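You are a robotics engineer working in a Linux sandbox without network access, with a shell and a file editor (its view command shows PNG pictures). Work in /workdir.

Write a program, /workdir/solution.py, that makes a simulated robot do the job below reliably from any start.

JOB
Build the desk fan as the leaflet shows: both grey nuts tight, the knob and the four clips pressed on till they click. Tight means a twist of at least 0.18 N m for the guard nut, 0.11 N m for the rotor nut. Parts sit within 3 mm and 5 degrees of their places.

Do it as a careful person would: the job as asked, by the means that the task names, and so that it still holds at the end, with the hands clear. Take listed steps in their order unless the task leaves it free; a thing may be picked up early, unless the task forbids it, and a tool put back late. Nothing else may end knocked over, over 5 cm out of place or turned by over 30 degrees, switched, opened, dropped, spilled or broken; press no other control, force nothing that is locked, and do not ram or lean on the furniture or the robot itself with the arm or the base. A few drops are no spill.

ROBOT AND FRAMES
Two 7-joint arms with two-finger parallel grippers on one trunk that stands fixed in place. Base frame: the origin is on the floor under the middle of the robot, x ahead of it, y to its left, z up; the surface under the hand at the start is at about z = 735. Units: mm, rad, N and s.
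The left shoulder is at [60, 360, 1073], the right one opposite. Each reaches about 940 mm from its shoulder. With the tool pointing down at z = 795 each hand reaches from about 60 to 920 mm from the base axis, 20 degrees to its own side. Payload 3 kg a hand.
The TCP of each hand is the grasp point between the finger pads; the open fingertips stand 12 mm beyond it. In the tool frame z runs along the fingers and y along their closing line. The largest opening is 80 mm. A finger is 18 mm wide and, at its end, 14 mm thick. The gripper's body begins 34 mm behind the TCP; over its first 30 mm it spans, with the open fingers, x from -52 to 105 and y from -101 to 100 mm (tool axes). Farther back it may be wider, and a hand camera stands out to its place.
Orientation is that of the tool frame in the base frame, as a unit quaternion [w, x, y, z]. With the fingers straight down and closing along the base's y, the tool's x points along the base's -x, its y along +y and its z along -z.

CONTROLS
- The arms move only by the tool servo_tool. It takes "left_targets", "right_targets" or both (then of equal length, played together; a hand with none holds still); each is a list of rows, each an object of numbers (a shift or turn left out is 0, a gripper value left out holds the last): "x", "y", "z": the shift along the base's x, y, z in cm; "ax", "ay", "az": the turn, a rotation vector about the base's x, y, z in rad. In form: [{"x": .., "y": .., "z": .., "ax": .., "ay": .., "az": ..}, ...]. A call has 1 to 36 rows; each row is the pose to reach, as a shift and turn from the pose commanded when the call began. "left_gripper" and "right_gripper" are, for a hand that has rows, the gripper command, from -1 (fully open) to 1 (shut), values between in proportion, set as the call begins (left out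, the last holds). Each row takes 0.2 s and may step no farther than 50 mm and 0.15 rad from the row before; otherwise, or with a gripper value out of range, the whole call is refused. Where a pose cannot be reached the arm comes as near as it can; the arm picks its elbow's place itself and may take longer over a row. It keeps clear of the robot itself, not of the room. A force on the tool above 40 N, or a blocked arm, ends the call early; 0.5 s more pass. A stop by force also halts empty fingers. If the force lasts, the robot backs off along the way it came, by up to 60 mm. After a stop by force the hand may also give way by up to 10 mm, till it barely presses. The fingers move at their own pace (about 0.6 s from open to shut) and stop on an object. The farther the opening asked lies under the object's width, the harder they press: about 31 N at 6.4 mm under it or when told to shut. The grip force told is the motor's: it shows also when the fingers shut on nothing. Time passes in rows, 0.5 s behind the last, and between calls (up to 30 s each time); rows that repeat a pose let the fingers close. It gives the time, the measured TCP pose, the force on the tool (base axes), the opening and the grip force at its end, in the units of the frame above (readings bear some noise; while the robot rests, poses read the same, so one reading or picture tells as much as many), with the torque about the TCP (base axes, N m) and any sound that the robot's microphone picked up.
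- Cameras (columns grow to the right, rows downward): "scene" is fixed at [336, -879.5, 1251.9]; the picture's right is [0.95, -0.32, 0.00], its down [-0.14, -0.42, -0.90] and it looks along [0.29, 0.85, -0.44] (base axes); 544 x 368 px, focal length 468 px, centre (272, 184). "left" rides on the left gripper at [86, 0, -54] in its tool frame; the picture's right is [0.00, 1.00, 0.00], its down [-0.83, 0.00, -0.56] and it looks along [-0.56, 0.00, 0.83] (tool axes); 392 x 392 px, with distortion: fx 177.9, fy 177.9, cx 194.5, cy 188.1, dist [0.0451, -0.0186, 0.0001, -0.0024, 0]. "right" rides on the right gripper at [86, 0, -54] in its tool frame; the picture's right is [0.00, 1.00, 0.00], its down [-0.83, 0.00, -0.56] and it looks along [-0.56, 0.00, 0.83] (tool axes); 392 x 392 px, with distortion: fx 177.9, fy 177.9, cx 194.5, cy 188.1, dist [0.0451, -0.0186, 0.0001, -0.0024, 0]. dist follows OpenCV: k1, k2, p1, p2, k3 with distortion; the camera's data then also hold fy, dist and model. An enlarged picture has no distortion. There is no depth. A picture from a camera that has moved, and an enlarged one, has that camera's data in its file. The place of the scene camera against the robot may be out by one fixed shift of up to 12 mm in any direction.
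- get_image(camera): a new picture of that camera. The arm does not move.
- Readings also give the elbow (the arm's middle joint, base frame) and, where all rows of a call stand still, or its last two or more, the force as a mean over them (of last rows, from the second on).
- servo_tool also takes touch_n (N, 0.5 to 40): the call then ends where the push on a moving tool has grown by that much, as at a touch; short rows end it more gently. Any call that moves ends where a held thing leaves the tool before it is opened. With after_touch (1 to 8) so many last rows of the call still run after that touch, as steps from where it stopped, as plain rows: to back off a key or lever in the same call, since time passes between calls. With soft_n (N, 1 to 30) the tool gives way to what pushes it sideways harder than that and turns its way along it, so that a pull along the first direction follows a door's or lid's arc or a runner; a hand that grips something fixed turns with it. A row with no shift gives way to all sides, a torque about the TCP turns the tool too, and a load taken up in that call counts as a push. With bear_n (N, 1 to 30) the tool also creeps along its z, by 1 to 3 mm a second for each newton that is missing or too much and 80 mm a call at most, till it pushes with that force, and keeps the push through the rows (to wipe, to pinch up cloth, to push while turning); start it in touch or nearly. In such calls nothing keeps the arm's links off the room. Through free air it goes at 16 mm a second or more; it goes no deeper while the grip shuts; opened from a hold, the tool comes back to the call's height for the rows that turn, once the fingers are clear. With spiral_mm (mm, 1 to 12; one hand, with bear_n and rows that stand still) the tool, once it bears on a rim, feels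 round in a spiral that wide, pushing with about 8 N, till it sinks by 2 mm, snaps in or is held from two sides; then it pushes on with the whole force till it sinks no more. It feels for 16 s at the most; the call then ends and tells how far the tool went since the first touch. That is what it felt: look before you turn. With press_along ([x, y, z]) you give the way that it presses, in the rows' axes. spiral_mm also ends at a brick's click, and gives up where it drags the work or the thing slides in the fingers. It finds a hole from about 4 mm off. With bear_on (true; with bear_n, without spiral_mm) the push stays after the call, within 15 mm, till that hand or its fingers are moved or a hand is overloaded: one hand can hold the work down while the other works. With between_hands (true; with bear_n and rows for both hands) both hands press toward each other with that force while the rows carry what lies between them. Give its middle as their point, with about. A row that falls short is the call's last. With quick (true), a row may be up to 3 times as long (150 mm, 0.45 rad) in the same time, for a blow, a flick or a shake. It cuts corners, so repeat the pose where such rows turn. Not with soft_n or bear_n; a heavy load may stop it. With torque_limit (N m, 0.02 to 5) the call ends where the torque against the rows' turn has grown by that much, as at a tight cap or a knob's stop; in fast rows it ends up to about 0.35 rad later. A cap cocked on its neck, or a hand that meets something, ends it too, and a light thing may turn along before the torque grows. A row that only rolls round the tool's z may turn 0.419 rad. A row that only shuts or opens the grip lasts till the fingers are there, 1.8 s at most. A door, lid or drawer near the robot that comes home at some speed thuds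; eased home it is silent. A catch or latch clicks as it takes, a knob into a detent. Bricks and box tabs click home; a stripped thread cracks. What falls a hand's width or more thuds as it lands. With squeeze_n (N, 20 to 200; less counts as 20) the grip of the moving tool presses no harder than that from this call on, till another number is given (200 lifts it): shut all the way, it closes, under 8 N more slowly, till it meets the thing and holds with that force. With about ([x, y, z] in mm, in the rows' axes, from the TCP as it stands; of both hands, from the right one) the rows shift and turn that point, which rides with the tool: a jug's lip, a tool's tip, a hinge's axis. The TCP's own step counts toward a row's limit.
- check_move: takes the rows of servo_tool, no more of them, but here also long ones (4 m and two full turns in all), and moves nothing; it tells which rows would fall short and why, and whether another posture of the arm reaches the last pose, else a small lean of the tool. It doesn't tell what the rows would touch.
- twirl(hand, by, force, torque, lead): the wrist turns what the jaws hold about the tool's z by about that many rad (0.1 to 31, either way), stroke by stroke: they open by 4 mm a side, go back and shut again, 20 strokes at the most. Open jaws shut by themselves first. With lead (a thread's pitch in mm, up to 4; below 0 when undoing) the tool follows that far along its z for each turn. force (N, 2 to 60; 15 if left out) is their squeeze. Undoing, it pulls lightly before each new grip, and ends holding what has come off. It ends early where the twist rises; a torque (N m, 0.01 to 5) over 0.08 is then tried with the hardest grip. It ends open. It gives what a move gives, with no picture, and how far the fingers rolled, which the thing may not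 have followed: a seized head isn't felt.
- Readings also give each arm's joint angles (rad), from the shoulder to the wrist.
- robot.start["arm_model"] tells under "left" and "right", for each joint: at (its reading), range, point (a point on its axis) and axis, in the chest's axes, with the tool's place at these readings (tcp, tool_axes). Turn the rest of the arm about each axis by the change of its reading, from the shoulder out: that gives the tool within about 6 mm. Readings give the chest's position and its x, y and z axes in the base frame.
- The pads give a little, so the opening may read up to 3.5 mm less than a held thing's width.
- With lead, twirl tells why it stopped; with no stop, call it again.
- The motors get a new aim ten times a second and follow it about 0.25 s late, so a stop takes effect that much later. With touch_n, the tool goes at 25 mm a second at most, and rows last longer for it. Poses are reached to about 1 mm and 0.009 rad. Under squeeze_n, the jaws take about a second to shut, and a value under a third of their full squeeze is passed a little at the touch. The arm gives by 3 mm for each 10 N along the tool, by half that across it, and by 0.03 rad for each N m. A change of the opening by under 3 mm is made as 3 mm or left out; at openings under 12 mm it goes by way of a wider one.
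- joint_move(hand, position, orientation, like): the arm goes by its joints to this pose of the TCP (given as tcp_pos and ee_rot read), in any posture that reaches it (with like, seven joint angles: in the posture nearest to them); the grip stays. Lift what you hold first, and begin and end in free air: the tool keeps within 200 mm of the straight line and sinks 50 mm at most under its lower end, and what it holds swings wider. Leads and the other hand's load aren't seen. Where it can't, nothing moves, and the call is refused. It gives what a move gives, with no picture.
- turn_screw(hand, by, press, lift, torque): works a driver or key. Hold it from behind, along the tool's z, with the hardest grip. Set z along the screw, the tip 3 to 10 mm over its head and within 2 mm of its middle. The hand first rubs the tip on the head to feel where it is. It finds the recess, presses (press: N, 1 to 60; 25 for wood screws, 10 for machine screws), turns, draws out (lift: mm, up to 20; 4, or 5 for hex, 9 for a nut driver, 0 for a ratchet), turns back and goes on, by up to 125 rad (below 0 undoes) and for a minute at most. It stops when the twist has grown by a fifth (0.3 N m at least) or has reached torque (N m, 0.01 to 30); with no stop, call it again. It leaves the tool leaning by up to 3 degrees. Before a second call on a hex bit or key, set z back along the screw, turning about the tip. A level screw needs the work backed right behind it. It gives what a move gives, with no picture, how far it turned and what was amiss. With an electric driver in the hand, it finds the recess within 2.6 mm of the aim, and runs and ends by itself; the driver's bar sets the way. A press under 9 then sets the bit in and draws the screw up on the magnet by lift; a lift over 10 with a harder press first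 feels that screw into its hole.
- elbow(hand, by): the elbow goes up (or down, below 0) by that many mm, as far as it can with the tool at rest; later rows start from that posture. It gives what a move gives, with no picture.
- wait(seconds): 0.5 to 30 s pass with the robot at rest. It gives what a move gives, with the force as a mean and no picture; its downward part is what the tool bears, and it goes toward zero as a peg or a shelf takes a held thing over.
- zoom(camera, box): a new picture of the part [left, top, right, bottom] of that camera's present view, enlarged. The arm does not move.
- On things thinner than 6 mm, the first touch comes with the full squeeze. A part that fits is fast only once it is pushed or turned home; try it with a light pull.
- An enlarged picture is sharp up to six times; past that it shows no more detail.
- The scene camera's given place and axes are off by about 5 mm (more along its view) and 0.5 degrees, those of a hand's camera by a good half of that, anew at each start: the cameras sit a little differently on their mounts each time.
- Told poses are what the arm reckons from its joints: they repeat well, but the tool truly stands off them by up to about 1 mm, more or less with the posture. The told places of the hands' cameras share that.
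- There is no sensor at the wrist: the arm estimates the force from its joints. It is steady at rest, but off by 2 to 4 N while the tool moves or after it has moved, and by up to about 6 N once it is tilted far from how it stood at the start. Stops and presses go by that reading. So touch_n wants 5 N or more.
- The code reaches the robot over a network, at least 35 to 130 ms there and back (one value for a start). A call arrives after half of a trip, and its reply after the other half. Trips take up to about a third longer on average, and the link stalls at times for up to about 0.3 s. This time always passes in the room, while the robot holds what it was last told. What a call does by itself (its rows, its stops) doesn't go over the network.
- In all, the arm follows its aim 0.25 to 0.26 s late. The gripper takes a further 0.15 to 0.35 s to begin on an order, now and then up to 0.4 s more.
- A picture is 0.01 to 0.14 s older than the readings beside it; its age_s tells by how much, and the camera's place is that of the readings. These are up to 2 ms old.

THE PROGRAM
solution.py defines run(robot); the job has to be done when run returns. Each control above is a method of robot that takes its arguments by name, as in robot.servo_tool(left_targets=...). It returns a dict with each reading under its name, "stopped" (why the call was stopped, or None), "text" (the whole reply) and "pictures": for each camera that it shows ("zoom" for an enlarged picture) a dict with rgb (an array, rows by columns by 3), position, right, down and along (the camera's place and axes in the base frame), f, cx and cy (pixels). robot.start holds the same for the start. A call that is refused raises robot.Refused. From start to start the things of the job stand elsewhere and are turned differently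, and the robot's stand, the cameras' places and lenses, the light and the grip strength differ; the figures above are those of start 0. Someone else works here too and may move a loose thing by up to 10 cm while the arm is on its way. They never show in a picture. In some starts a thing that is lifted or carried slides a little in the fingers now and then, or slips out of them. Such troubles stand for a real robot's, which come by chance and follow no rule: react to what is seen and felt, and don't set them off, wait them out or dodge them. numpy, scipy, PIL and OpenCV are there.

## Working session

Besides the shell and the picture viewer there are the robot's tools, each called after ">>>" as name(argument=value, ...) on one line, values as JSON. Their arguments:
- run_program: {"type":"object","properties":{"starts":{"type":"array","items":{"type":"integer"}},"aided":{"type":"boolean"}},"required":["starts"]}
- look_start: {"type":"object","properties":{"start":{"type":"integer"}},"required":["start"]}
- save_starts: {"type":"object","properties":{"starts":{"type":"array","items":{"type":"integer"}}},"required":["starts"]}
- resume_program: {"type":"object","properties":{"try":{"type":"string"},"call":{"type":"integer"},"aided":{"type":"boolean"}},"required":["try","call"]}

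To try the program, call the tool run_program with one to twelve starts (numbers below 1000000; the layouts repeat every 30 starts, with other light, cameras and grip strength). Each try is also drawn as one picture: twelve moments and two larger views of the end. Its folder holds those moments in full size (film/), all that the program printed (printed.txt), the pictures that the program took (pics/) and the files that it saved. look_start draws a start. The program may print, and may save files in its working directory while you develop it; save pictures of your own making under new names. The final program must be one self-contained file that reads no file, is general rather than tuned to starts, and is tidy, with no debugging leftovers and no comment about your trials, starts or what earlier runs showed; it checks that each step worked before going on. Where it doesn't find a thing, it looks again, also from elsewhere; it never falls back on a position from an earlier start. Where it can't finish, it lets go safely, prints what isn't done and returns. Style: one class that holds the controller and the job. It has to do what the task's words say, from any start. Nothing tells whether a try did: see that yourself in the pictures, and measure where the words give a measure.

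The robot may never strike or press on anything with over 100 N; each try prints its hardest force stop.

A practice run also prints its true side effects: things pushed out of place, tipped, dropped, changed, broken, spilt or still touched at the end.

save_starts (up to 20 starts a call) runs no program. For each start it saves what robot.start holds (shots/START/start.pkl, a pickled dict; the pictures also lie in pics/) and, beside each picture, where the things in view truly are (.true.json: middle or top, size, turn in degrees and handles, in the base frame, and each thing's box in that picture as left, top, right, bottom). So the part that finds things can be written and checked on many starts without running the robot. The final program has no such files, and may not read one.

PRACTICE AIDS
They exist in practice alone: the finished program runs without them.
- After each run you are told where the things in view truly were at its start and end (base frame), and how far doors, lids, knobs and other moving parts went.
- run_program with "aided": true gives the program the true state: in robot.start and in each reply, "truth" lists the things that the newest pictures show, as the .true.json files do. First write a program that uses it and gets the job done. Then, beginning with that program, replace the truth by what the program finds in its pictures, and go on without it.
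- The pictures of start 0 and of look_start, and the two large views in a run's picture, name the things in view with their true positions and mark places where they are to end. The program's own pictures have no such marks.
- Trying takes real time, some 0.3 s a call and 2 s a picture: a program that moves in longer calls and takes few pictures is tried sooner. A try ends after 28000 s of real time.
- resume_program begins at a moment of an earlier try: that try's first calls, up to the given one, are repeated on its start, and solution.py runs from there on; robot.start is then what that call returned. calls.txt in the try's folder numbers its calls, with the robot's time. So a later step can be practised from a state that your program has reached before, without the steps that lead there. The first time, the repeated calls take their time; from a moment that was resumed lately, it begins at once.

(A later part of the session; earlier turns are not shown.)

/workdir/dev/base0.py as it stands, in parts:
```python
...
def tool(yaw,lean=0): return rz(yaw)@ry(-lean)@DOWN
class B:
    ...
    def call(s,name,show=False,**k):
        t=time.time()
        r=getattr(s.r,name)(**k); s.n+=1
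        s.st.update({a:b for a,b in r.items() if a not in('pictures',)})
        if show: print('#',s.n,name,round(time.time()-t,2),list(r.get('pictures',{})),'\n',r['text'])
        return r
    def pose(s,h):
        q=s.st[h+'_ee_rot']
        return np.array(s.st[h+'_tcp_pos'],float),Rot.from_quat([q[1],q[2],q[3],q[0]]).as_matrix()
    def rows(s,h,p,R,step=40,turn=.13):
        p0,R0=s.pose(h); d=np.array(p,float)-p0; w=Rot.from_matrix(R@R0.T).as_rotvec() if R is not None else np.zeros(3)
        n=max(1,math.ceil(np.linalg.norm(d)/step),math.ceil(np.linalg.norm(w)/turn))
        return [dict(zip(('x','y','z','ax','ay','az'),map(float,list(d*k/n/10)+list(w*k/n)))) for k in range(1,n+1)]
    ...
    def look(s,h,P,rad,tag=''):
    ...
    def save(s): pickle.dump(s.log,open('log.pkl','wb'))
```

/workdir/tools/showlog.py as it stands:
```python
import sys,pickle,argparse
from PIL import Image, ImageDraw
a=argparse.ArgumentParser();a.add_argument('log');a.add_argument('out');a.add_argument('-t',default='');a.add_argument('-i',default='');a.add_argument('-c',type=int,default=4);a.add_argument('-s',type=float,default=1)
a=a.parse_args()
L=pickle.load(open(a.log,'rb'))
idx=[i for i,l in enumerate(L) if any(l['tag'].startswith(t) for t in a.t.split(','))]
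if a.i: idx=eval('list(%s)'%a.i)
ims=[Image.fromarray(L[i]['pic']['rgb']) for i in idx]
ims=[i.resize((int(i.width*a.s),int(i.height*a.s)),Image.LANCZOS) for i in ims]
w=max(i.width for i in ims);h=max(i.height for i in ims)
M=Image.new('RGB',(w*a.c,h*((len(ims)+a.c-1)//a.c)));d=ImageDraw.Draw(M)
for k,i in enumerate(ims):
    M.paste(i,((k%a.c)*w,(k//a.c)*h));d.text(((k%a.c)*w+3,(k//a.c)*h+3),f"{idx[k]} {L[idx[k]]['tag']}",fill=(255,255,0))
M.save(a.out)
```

```bash
cd /workdir; R=runs/005_start0; grep -v '^look' $R/printed.txt | cut -c1-220 | head -75; python3 tools/showlog.py $R/log.pkl v/a.png -t dome,gnut,rnut,clip,spacer,knob -c 5 -s 0.85
```

```text
move 1 right [ 520 -250  950] err [-0.2  0.5  0.1] [0. 0. 0.] F [-2.0, 0.8, 1.3] M [0.14, -0.26, 0.18] w 80.0 0.1 None t 2.0
wait err [ 0.1 -0.2  0.1] [0.0, 0.0, 1.0, 0.0] [-2.0, 0.8, 1.3] 3.0
wait err [ 0.  -0.2  0. ] [0.0, 0.0, 1.0, 0.0] [-2.0, 0.8, 1.5] 4.6
rel [0, 0, 0] 1 0 err [ 0.  -0.2  0. ] [0.0, 0.0, 1.0, 0.0] [-2.0, 0.9, 1.4] 5.4
rel [0.3, 0, 0] 1 0 err [-0.3 -0.2  0.1] [0.0, 0.0, 1.0, 0.0] [-1.9, 0.9, 1.5] 6.2
rel [0.3, 0, 0] 1 0 err [ 0.5 -0.5  0.3] [0.0, 0.0, 1.0, 0.0] [-1.9, 1.1, 0.7] 6.9
rel [0.3, 0, 0] 1 0 err [ 0.1 -0.5  0.4] [0.0, 0.0, 1.0, 0.0] [-1.8, 1.0, 0.8] 7.7
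rel [-0.3, 0, 0] 1 0 err [ 0.4 -0.5  0.4] [0.0, 0.0, 1.0, 0.0] [-1.7, 1.1, 0.7] 8.4
rel [-0.3, 0, 0] 1 0 err [ 0.7 -0.5  0.3] [0.0, 0.0, 1.0, 0.0] [-1.8, 1.1, 0.8] 9.2
rel [0, 0.5, 0] 1 0 err [-0.3 -0.6  0.3] [0.0, 0.0, 1.0, 0.0] [-1.5, 0.6, 0.8] 10.1
rel [0, 0.5, 0] 1 0 err [ 0.3 -0.1  0.5] [0.0, 0.0, 1.0, 0.0] [-2.0, 0.7, 0.7] 10.8
rel [0, -0.5, 0] 1 0 err [-0.3 -0.7  0.1] [0.0, 0.0, 1.0, 0.0] [-1.9, 0.9, 0.9] 11.6
rel [0, -1, 0] 1 0 err [ 0.5 -0.8  0.3] [0.0, 0.0, 1.0, 0.0] [-2.5, 0.9, 1.3] 12.5
rel [0, 0, -10] 1 0 err [ 0.1 -0.1 -0.3] [0.0, 0.0, 1.0, 0.0] [-1.1, 0.9, 2.2] 13.3
rel [0, 0, -10] 1 0 err [ 0.  -0.1 -0.2] [0.0, 0.0, 1.0, 0.0] [-1.1, 0.6, 3.5] 14.0
rel [0, 0, 10] 1 0 err [-0.1 -0.3  0.1] [0.0, 0.0, 1.0, 0.0] [-2.2, -0.2, 1.5] 14.9
wait err [-0.2 -0.3 -0.1] [0.0, 0.0, 1.0, 0.0] [-2.1, -0.1, 1.7] 15.9
rel [80, 0, 0] 2 0 err [ 0.3 -0.6  0.5] [-0.002, 0.0, 1.0, 0.0] [-2.4, -0.9, 2.1] 16.9
wait err [ 0.4 -0.3  0.4] [0.0, 0.0, 1.0, 0.0] [-2.1, -1.1, 1.9] 18.0
wait err [ 0.4 -0.3  0.4] [0.0, 0.0, 1.0, 0.0] [-2.0, -1.1, 1.9] 19.0
rel [-80, 0, 0] 2 0 err [-0.1 -0.4 -0.6] [0.002, 0.0, 1.0, 0.0] [-1.4, 2.5, 0.9] 20.0
wait err [ 0.2 -0.7 -0.1] [0.0, 0.0, 1.0, 0.0] [-1.8, 1.2, 0.7] 21.1
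wait err [ 0.1 -0.7 -0.1] [0.0, 0.0, 1.0, 0.0] [-1.8, 1.3, 0.7] 22.1
rel [0, 80, 0] 2 0 err [ 0.4 -0.9 -0.2] [0.0, 0.001, 1.0, -0.002] [-2.2, 0.4, -0.1] 23.1
wait err [ 0.5 -0.6 -0.1] [0.0, 0.0, 1.0, 0.0] [-2.2, 0.3, -0.6] 24.1
rel [0, -80, 0] 4 0 err [-0.1 -0.8  0.1] [0.0, 0.0, 1.0, 0.001] [-0.9, 1.1, 2.3] 25.5
wait err [ 0.  -0.4  0. ] [0.0, 0.0, 1.0, 0.0] [-0.9, 1.3, 2.2] 26.6
rel [0, 0, -60] 3 0 err [-0.3 -0.1  0. ] [0.0, 0.0, 1.0, 0.0] [-0.7, -0.4, 1.8] 27.9
wait err [-0.2 -0.2  0.2] [0.0, 0.0, 1.0, 0.0] [-0.7, -0.5, 1.7] 28.9
rel [0, 0, 60] 3 0 err [ 0.1 -0.5  0.5] [0.0, 0.0, 1.0, 0.0] [-2.4, 0.3, 1.0] 30.1
wait err [ 0.2 -0.5  0.2] [0.0, 0.0, 1.0, 0.0] [-2.4, 0.2, 0.9] 31.2
move 32 right [ 591. -319.  875.] err [ 0.3  0.1 -0.8] [0.    0.002 0.   ] F [-3.5, 0.3, 0.1] M [0.11, -0.64, 0.05] w 80.0 0.0 None t 32.5
refused [76, 0, 215, -41] -41 is not a number from 0 to 392
move 38 right [ 505. -319.  835.] err [-0.6 -0.3  0.9] [0. 0. 0.] F [-2.0, 0.5, 2.4] M [-0.15, -0.33, 0.04] w 80.0 0.0 None t 34.3
move 45 right [ 505. -319.  835.] err [-0.2  0.3 -0.5] [ 0.0042  0.0014 -0.0006] F [-1.2, 0.3, 1.6] M [-0.03, -0.26, 0.16] w 80.0 0.1 None t 38.1
move 52 right [ 505. -319.  835.] err [0.3 0.1 0.1] [0.0029 0.0077 0.0018] F [-2.7, 2.2, 1.6] M [-0.28, -0.58, 0.05] w 80.0 0.1 None t 43.7
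move 59 right [ 505. -319.  835.] err [ 0.1 -0.8  0.4] [0.001  0.006  0.6163] F [-3.1, 1.1, 1.9] M [-0.1, -0.45, 0.09] w 80.0 0.1 None t 48.3
move 66 right [ 505. -319.  865.] err [  0.1  -0.7 -29.6] [0.0021 0.0049 2.0064] F [-3.1, 1.1, 1.2] M [0.05, -0.36, 0.14] w 80.0 0.0 None t 49.6
move 67 right [ 505. -319.  865.] err [0.5 0.6 0.1] [0.004 0.002 0.004] F [-2.5, -0.2, -1.3] M [-0.13, -0.45, -0.04] w 80.0 0.0 None t 55.5
move 68 right [ 688. -374. 1000.] err [ 0.6  0.2 -0.4] [-0.002  0.002  0.004] F [-2.7, 2.6, -0.1] M [-0.29, -0.45, 0.2] w 80.0 0.0 None t 57.3
move 69 right [ 728. -374.  801.] err [-0.9 -0.1  0.1] [-0.004 -0.004 -0.008] F [-2.3, 0.8, 1.1] M [-0.21, -0.3, -0.05] w 80.0 0.1 None t 59.2
move 71 right [ 688. -374.  766.] err [ 0.   0.  -0.1] [-0.002  0.004  0.002] F [-1.8, -0.3, 0.7] M [-0.06, -0.23, -0.02] w 80.0 0.1 None t 60.5
move 73 right [ 688. -374.  850.] err [-0.3  0.3  0. ] [ 0.006 -0.002  0.002] F [-1.3, 1.1, 1.0] M [-0.16, -0.45, -0.04] w 80.0 0.0 None t 61.7
move 74 right [ 752. -335. 1000.] err [ 0.3 -0.3  0.4] [-0.002  0.002  0.002] F [-3.0, 0.3, 1.0] M [0.12, -0.53, -0.14] w 80.0 0.1 None t 63.3
move 75 right [ 792. -335.  803.] err [-0.4  0.3 -0.3] [0. 0. 0.] F [-1.7, -0.4, 2.4] M [0.13, -0.28, 0.03] w 80.0 0.0 None t 65.2
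move 77 right [ 752. -335.  768.] err [0.4 0.4 0.8] [ 0.    -0.002  0.002] F [-1.4, 0.1, 2.4] M [-0.12, -0.17, -0.01] w 80.0 0.1 None t 66.4
move 79 right [ 752. -335.  850.] err [-0.2 -0.8 -0.8] [ 0.    -0.002  0.002] F [-0.8, 1.1, -1.0] M [-0.17, -0.29, -0.11] w 80.0 0.1 None t 67.7
move 80 right [ 721. -448. 1000.] err [0.1 0.  0.7] [ 0.     0.    -0.006] F [-2.5, 1.2, -0.1] M [-0.3, -0.4, 0.04] w 80.0 0.0 None t 69.2
move 81 right [ 761. -448.  804.] err [ 0.6  0.2 -0.8] [-0.002  0.002  0.002] F [-1.9, 1.1, 1.9] M [0.03, -0.37, 0.13] w 80.0 0.1 None t 71.2
move 83 right [ 721. -448.  769.] err [-0.6  0.2  0.6] [ 0.002  0.    -0.004] F [-1.9, 0.1, 1.3] M [0.21, -0.3, -0.04] w 80.0 0.1 None t 72.5
move 85 right [ 721. -448.  850.] err [-0.2 -0.8 -0.1] [ 0.    -0.004  0.004] F [-2.6, 1.9, -0.2] M [-0.38, -0.41, -0.03] w 80.0 0.1 None t 73.8
move 86 right [ 699. -183. 1000.] err [ 0.5  0.3 -0.2] [0.    0.002 0.   ] F [-2.2, 1.8, 0.7] M [-0.06, -0.55, 0.1] w 80.0 0.0 None t 76.0
move 87 right [699. -43. 799.] err [-0.63  0.3   0.1 ] [-0.0014  0.0014 -0.002 ] F [-3.1, -1.0, 1.6] M [0.24, -0.49, 0.3] w 80.0 0.0 None t 81.4
move 89 right [699. -83. 764.] err [ 0.7 -0.2 -0.3] [ 0.     0.    -0.002] F [-2.7, 1.6, 0.8] M [-0.15, -0.51, 0.11] w 80.0 0.0 None t 82.7
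move 91 right [ 699.  -83. 1000.] err [-0.6 -0.3 -0.2] [ 0.     0.    -0.002] F [-1.1, -1.0, 0.8] M [0.04, -0.24, -0.07] w 80.0 0.0 None t 84.5
move 92 right [ 764.  -32. 1000.] err [-0.1  0.7 -0.1] [-0.002  0.002  0.004] F [-2.0, -0.1, 1.3] M [-0.02, -0.27, 0.11] w 80.0 0.0 None t 87.8
move 93 right [764.   8. 803.] err [ 0.27 -0.1   0.8 ] [ 0.0042  0.0014 -0.002 ] F [-1.2, -0.6, 0.8] M [0.04, -0.16, 0.05] w 80.0 0.2 None t 91.2
move 95 right [764. -32. 768.] err [ 0.2 -0.3 -0.3] [-0.0042  0.0014  0.0065] F [-1.9, 1.0, 0.5] M [-0.11, -0.27, 0.05] w 80.0 0.1 None t 92.4
move 97 right [ 764.  -32. 1000.] err [ 0.1 -0.3 -0.4] [ 0.0042  0.0014 -0.0049] F [-1.2, -0.5, 1.6] M [0.0, -0.21, -0.13] w 80.0 0.0 None t 94.4
move 98 right [ 600 -400 1050] err [-0.6  0.4  0.8] [ 0.    -0.004  0.   ] F [-1.3, 0.8, 1.1] M [-0.16, -0.31, 0.11] w 80.0 0.0 None t 97.5
move 99 left [ 483.   82. 1025.] err [-0.6 -0.3  0.3] [ 0.    -0.004  0.002] F [-2.1, -0.1, 0.6] M [0.11, -0.31, -0.03] w 80.0 0.0 None t 98.5
move 100 left [569.  82. 965.] err [ 0.4  0.3 -0.2] [0.    0.002 0.   ] F [-0.8, -1.0, -0.2] M [0.03, -0.04, 0.13] w 80.0 0.1 None t 99.7
move 101 left [569.  82. 965.] err [ 0.1  0.3 -0.2] [0. 0. 0.] F [-0.7, -1.7, -1.0] M [0.13, 0.01, 0.09] w 80.0 0.1 None t 100.6
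move 108 left [543.  82. 965.] err [ 0.   0.  -0.4] [ 0.    -0.002  0.002] F [-1.6, -1.6, 0.1] M [0.16, -0.2, 0.08] w 80.0 0.1 None t 101.8
move 109 left [543.  82. 935.] err [ 0.1 -0.7  0.6] [0. 0. 0.] F [-0.9, -1.5, 1.1] M [0.07, -0.02, 0.16] w 80.0 0.0 None t 102.8
move 116 left [483.  82. 965.] err [ 0.3  0.  -0.2] [ 0.0028 -0.0028 -0.0036] F [-1.9, -2.5, 0.2] M [0.27, -0.2, 0.11] w 80.0 0.0 None t 106.4
move 117 left [483.  82. 935.] err [-0.3  0.   0.2] [ 0.0057  0.0028 -0.0008] F [-0.8, -1.6, 0.4] M [0.16, -0.09, 0.04] w 80.0 0.1 None t 107.3
move 124 left [483.  82. 965.] err [-0.7  0.2 -0.1] [ 0.005  -0.0038  0.001 ] F [-1.9, -1.9, 2.2] M [0.37, -0.09, -0.01] w 80.0 0.1 None t 112.7
move 125 left [483.  82. 965.] err [ 0.5 -0.1 -0.2] [-0.0044 -0.0006 -0.0018] F [-1.0, -1.8, 0.6] M [0.36, -0.06, -0.06] w 80.0 0.0 None t 113.7
move 132 left [483.  82. 965.] err [ 0.6  0.7 -0.2] [-2.1000e-03 -4.0000e-04 -1.1275e+00] F [-1.0, -0.7, 0.9] M [0.06, -0.09, 0.08] w 80.0 0.1 None t 119.6
move 133 left [483.  82. 935.] err [ 0.5  1.  30. ] [-0.0045  0.0014 -1.1275] F [-0.8, -0.7, 1.1] M [0.07, -0.09, 0.1] w 80.0 0.0 None t 120.3
move 140 left [482.9 172.  965. ] err [  0.57 -87.4   -0.2 ] [-5.4000e-03 -1.8000e-03 -2.3575e+00] F [-0.1, -0.3, 1.0] M [0.11, -0.09, 0.03] w 80.0 0.0 None t 121.5
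move 141 left [482.9 172.  825. ] err [  0.97 -86.3  139.8 ] [-5.4000e-03 -1.8000e-03 -2.3486e+00] F [-1.0, -0.4, 0.8] M [0.14, -0.15, 0.08] w 80.0 0.1 None t 122.3
move 148 left [483. 172. 985.] err [  0.5 -84.9 -20.2] [-0.011  -0.0141 -2.9193] F [-0.6, 0.5, 0.3] M [0.06, -0.07, 0.15] w 80.0 0.1 None t 123.5
move 149 left [729. 125. 986.] err [0.5 0.4 0.3] [-0.004 -0.004  0.   ] F [-1.8, -0.7, 0.5] M [0.08, 0.01, 0.04] w 80.0 0.1 None t 128.0
```

View /workdir/v/a.png

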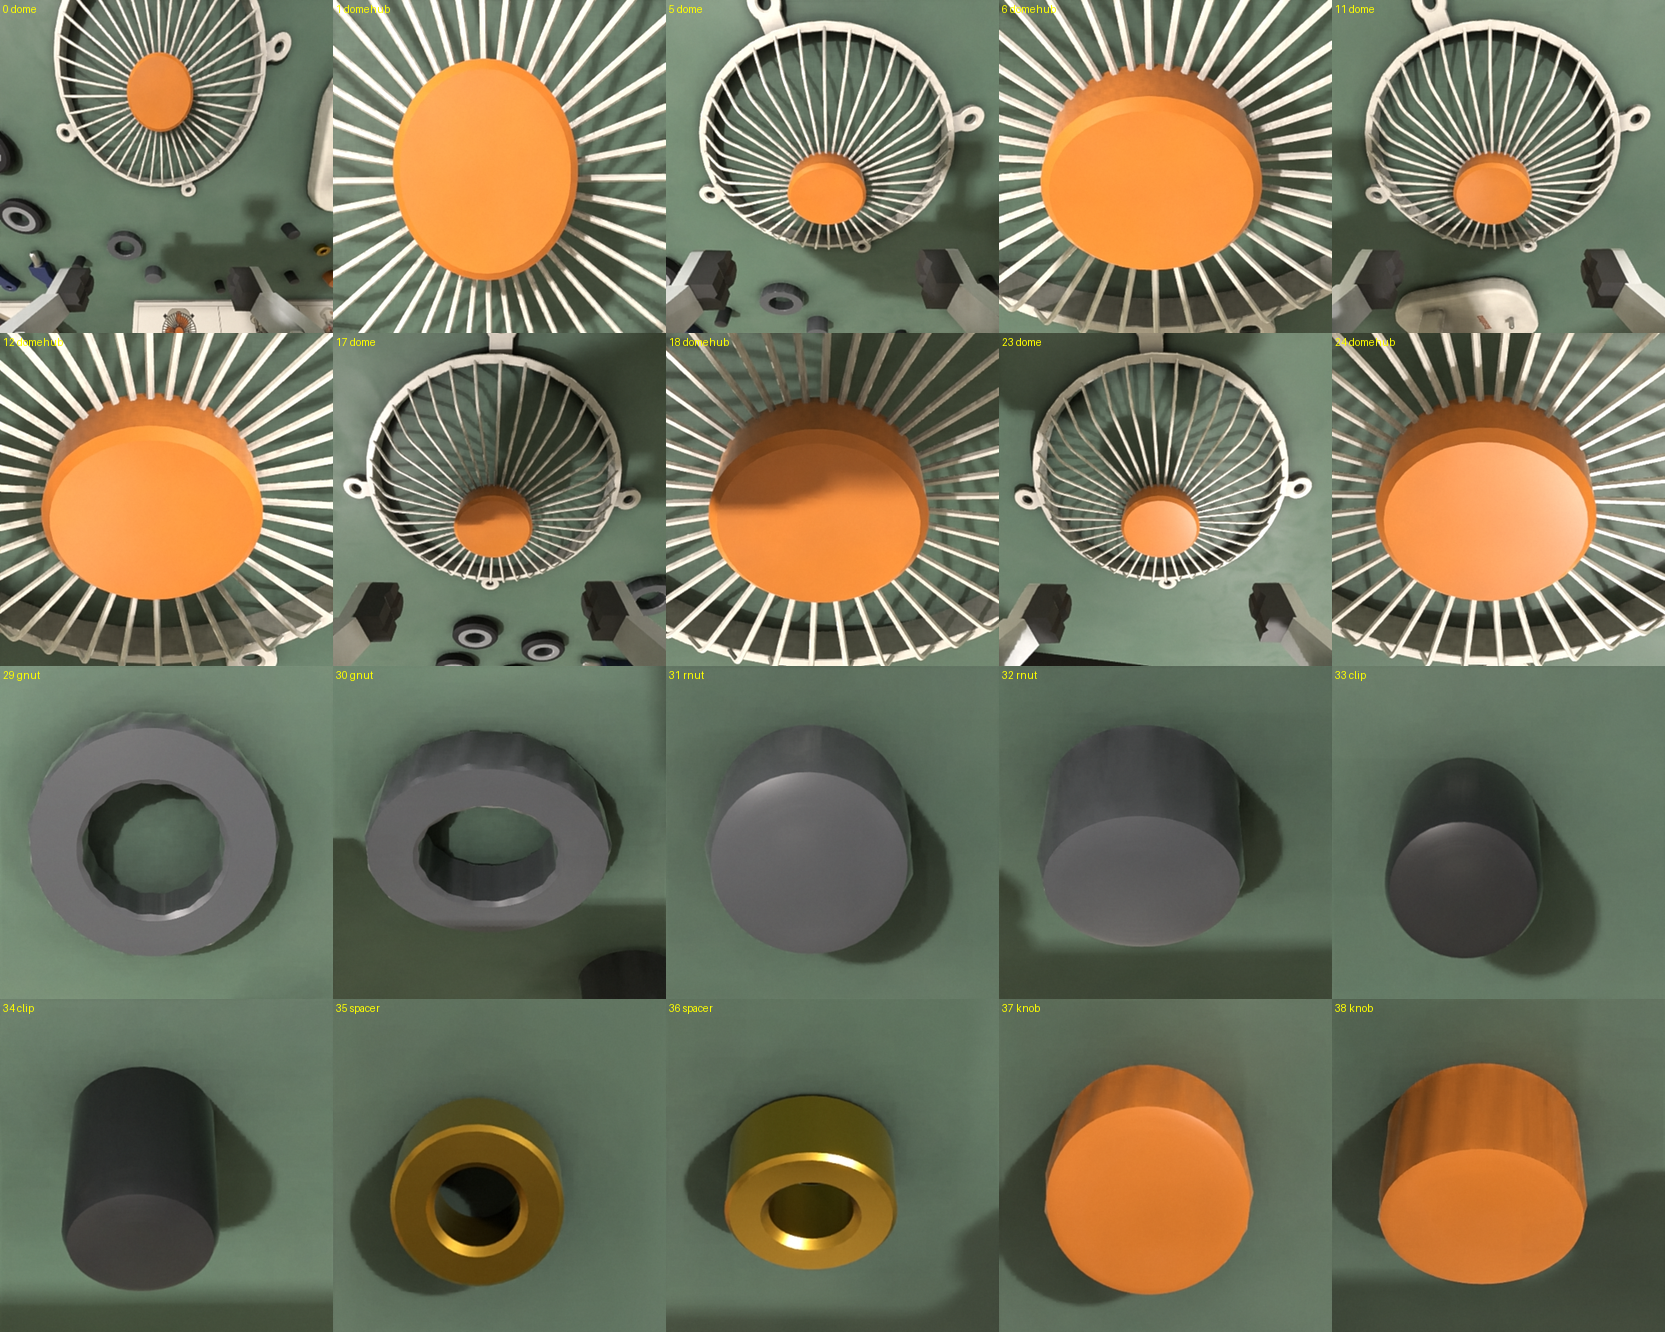

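```bash
cd /workdir; R=runs/005_start0; python3 tools/showlog.py $R/log.pkl v/a.png -i "[39,40,41,42,43,51,52,53,54,55,2,7,8,9,13,75,76,77,78,81]" -c 5 -s 0.85
```

```text
(no output)
```

View /workdir/v/a.png

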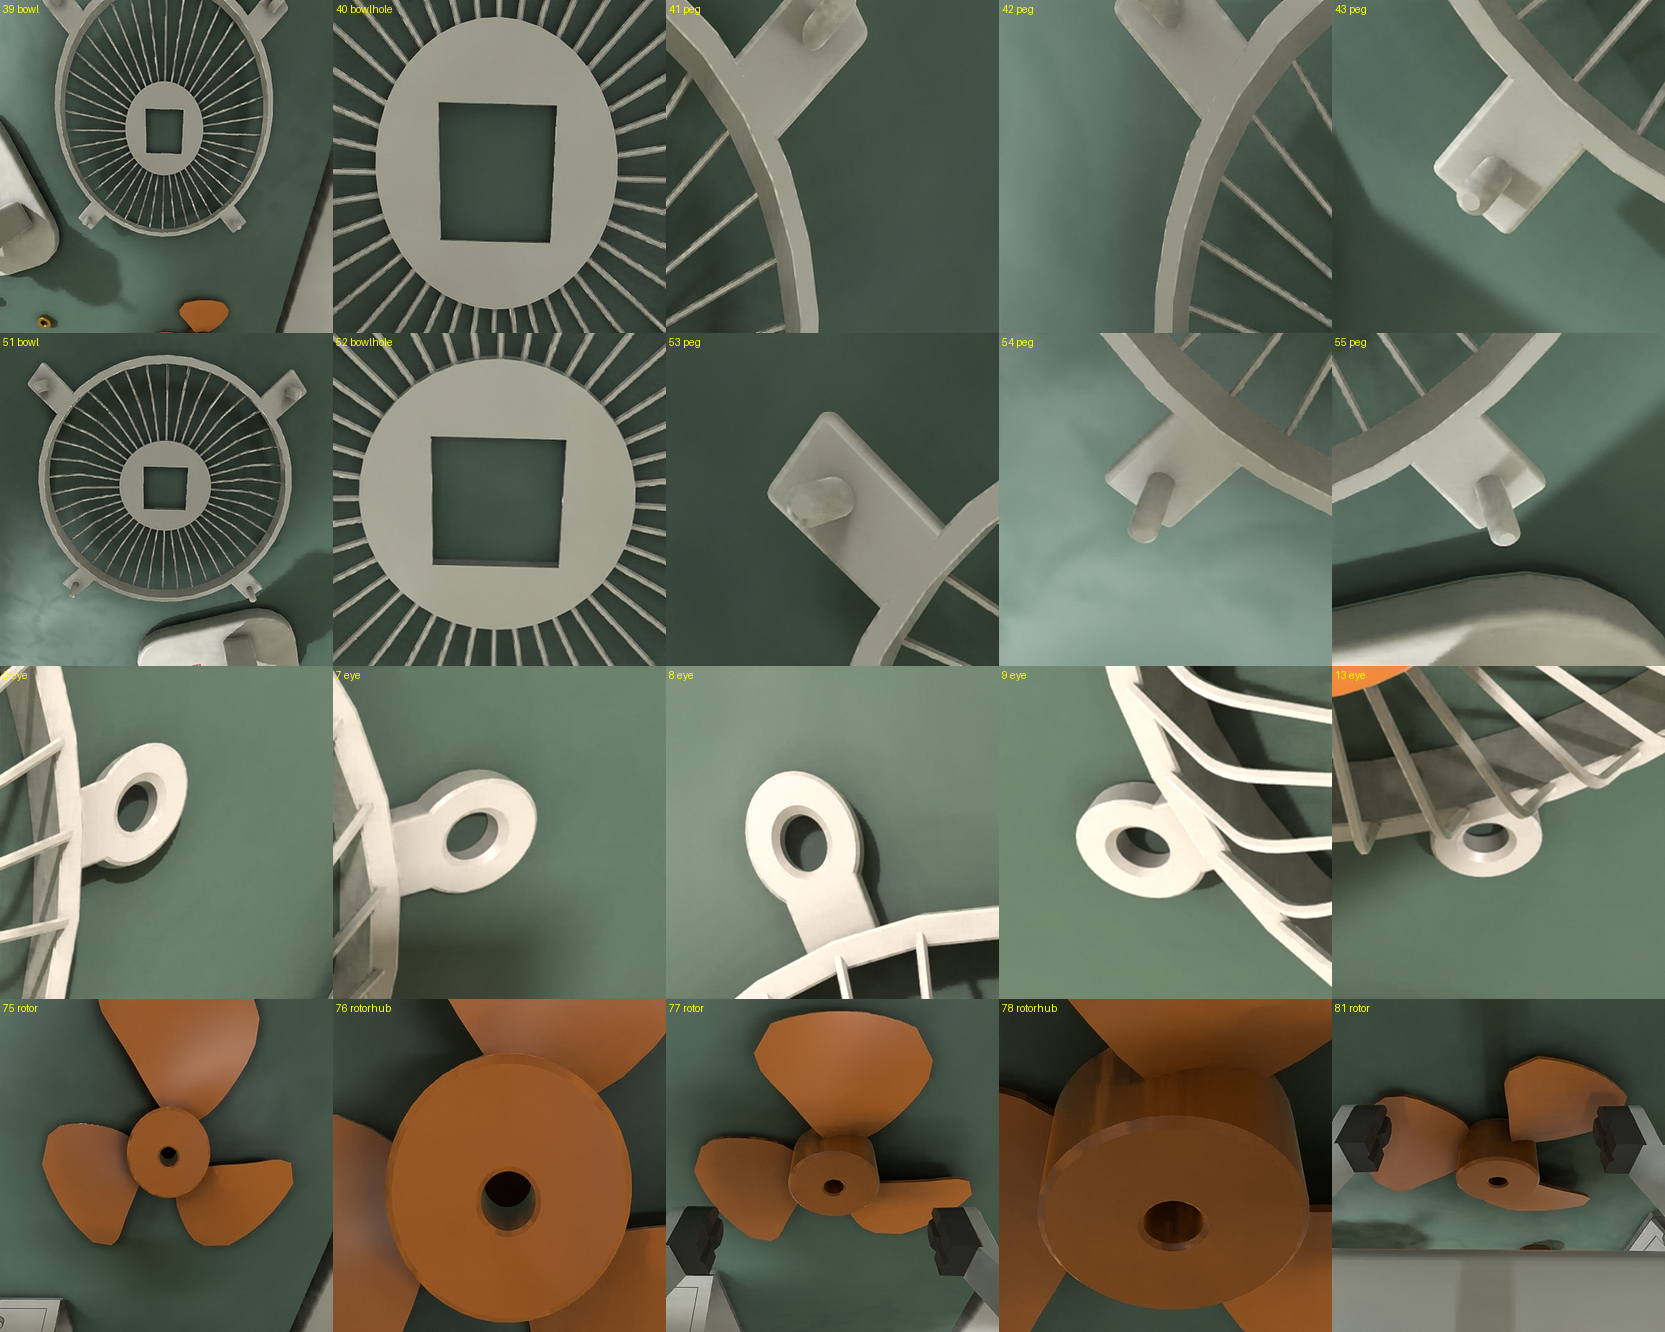

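```bash
cd /workdir; cat > dev/e3.py <<'EOF'
def run(robot):
    b=B(robot)
    def box(h,bx,tag):
        z=b.call('zoom',camera=h,box=bx)['pictures']['zoom']; p,R=b.pose(h)
        b.log.append(dict(tag=tag,hand=h,pic=z,p=p,R=R,box=bx,q=b.st[h+'_joint angles'],w=b.st[h+'_width']))
    def fingers(h):
        p,R=b.pose(h); w=b.st[h+'_width']
        for s in (1,-1): b.look(h,p+R@[2,s*(w/2+7),-1],19,'finger')
    def both(pl,pr,**k):
        rl=b.rows('left',pl,tool(0));rr=b.rows('right',pr,tool(0)); n=max(len(rl),len(rr))+2
        b.call('servo_tool',left_targets=rl+[rl[-1]]*(n-len(rl)),right_targets=rr+[rr[-1]]*(n-len(rr)),**k)
    for h in ('left','right'): fingers(h)
    both([560,250,1060],[560,-220,1060])
    for h in ('left','right'):
        box(h,[0,0,392,392],'sv1')
        for bx in ([20,0,220,200],[172,0,372,200],[60,110,220,270],[172,110,332,270]): box(h,bx,'sv2')
    both([760,230,1030],[760,-200,1030],left_gripper=0,right_gripper=0)
    for h in ('left','right'):
        box(h,[0,0,392,392],'sv1')
        for bx in ([20,0,220,200],[172,0,372,200]): box(h,bx,'sv2')
        fingers(h)
    both([400,230,1000],[400,-200,1000],left_gripper=.8,right_gripper=.8)
    for h in ('left','right'):
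        box(h,[0,0,392,392],'sv1')
        fingers(h)
    b.save()
EOF
cat dev/base0.py dev/e3.py > solution.py
```

```text
(no output)
```

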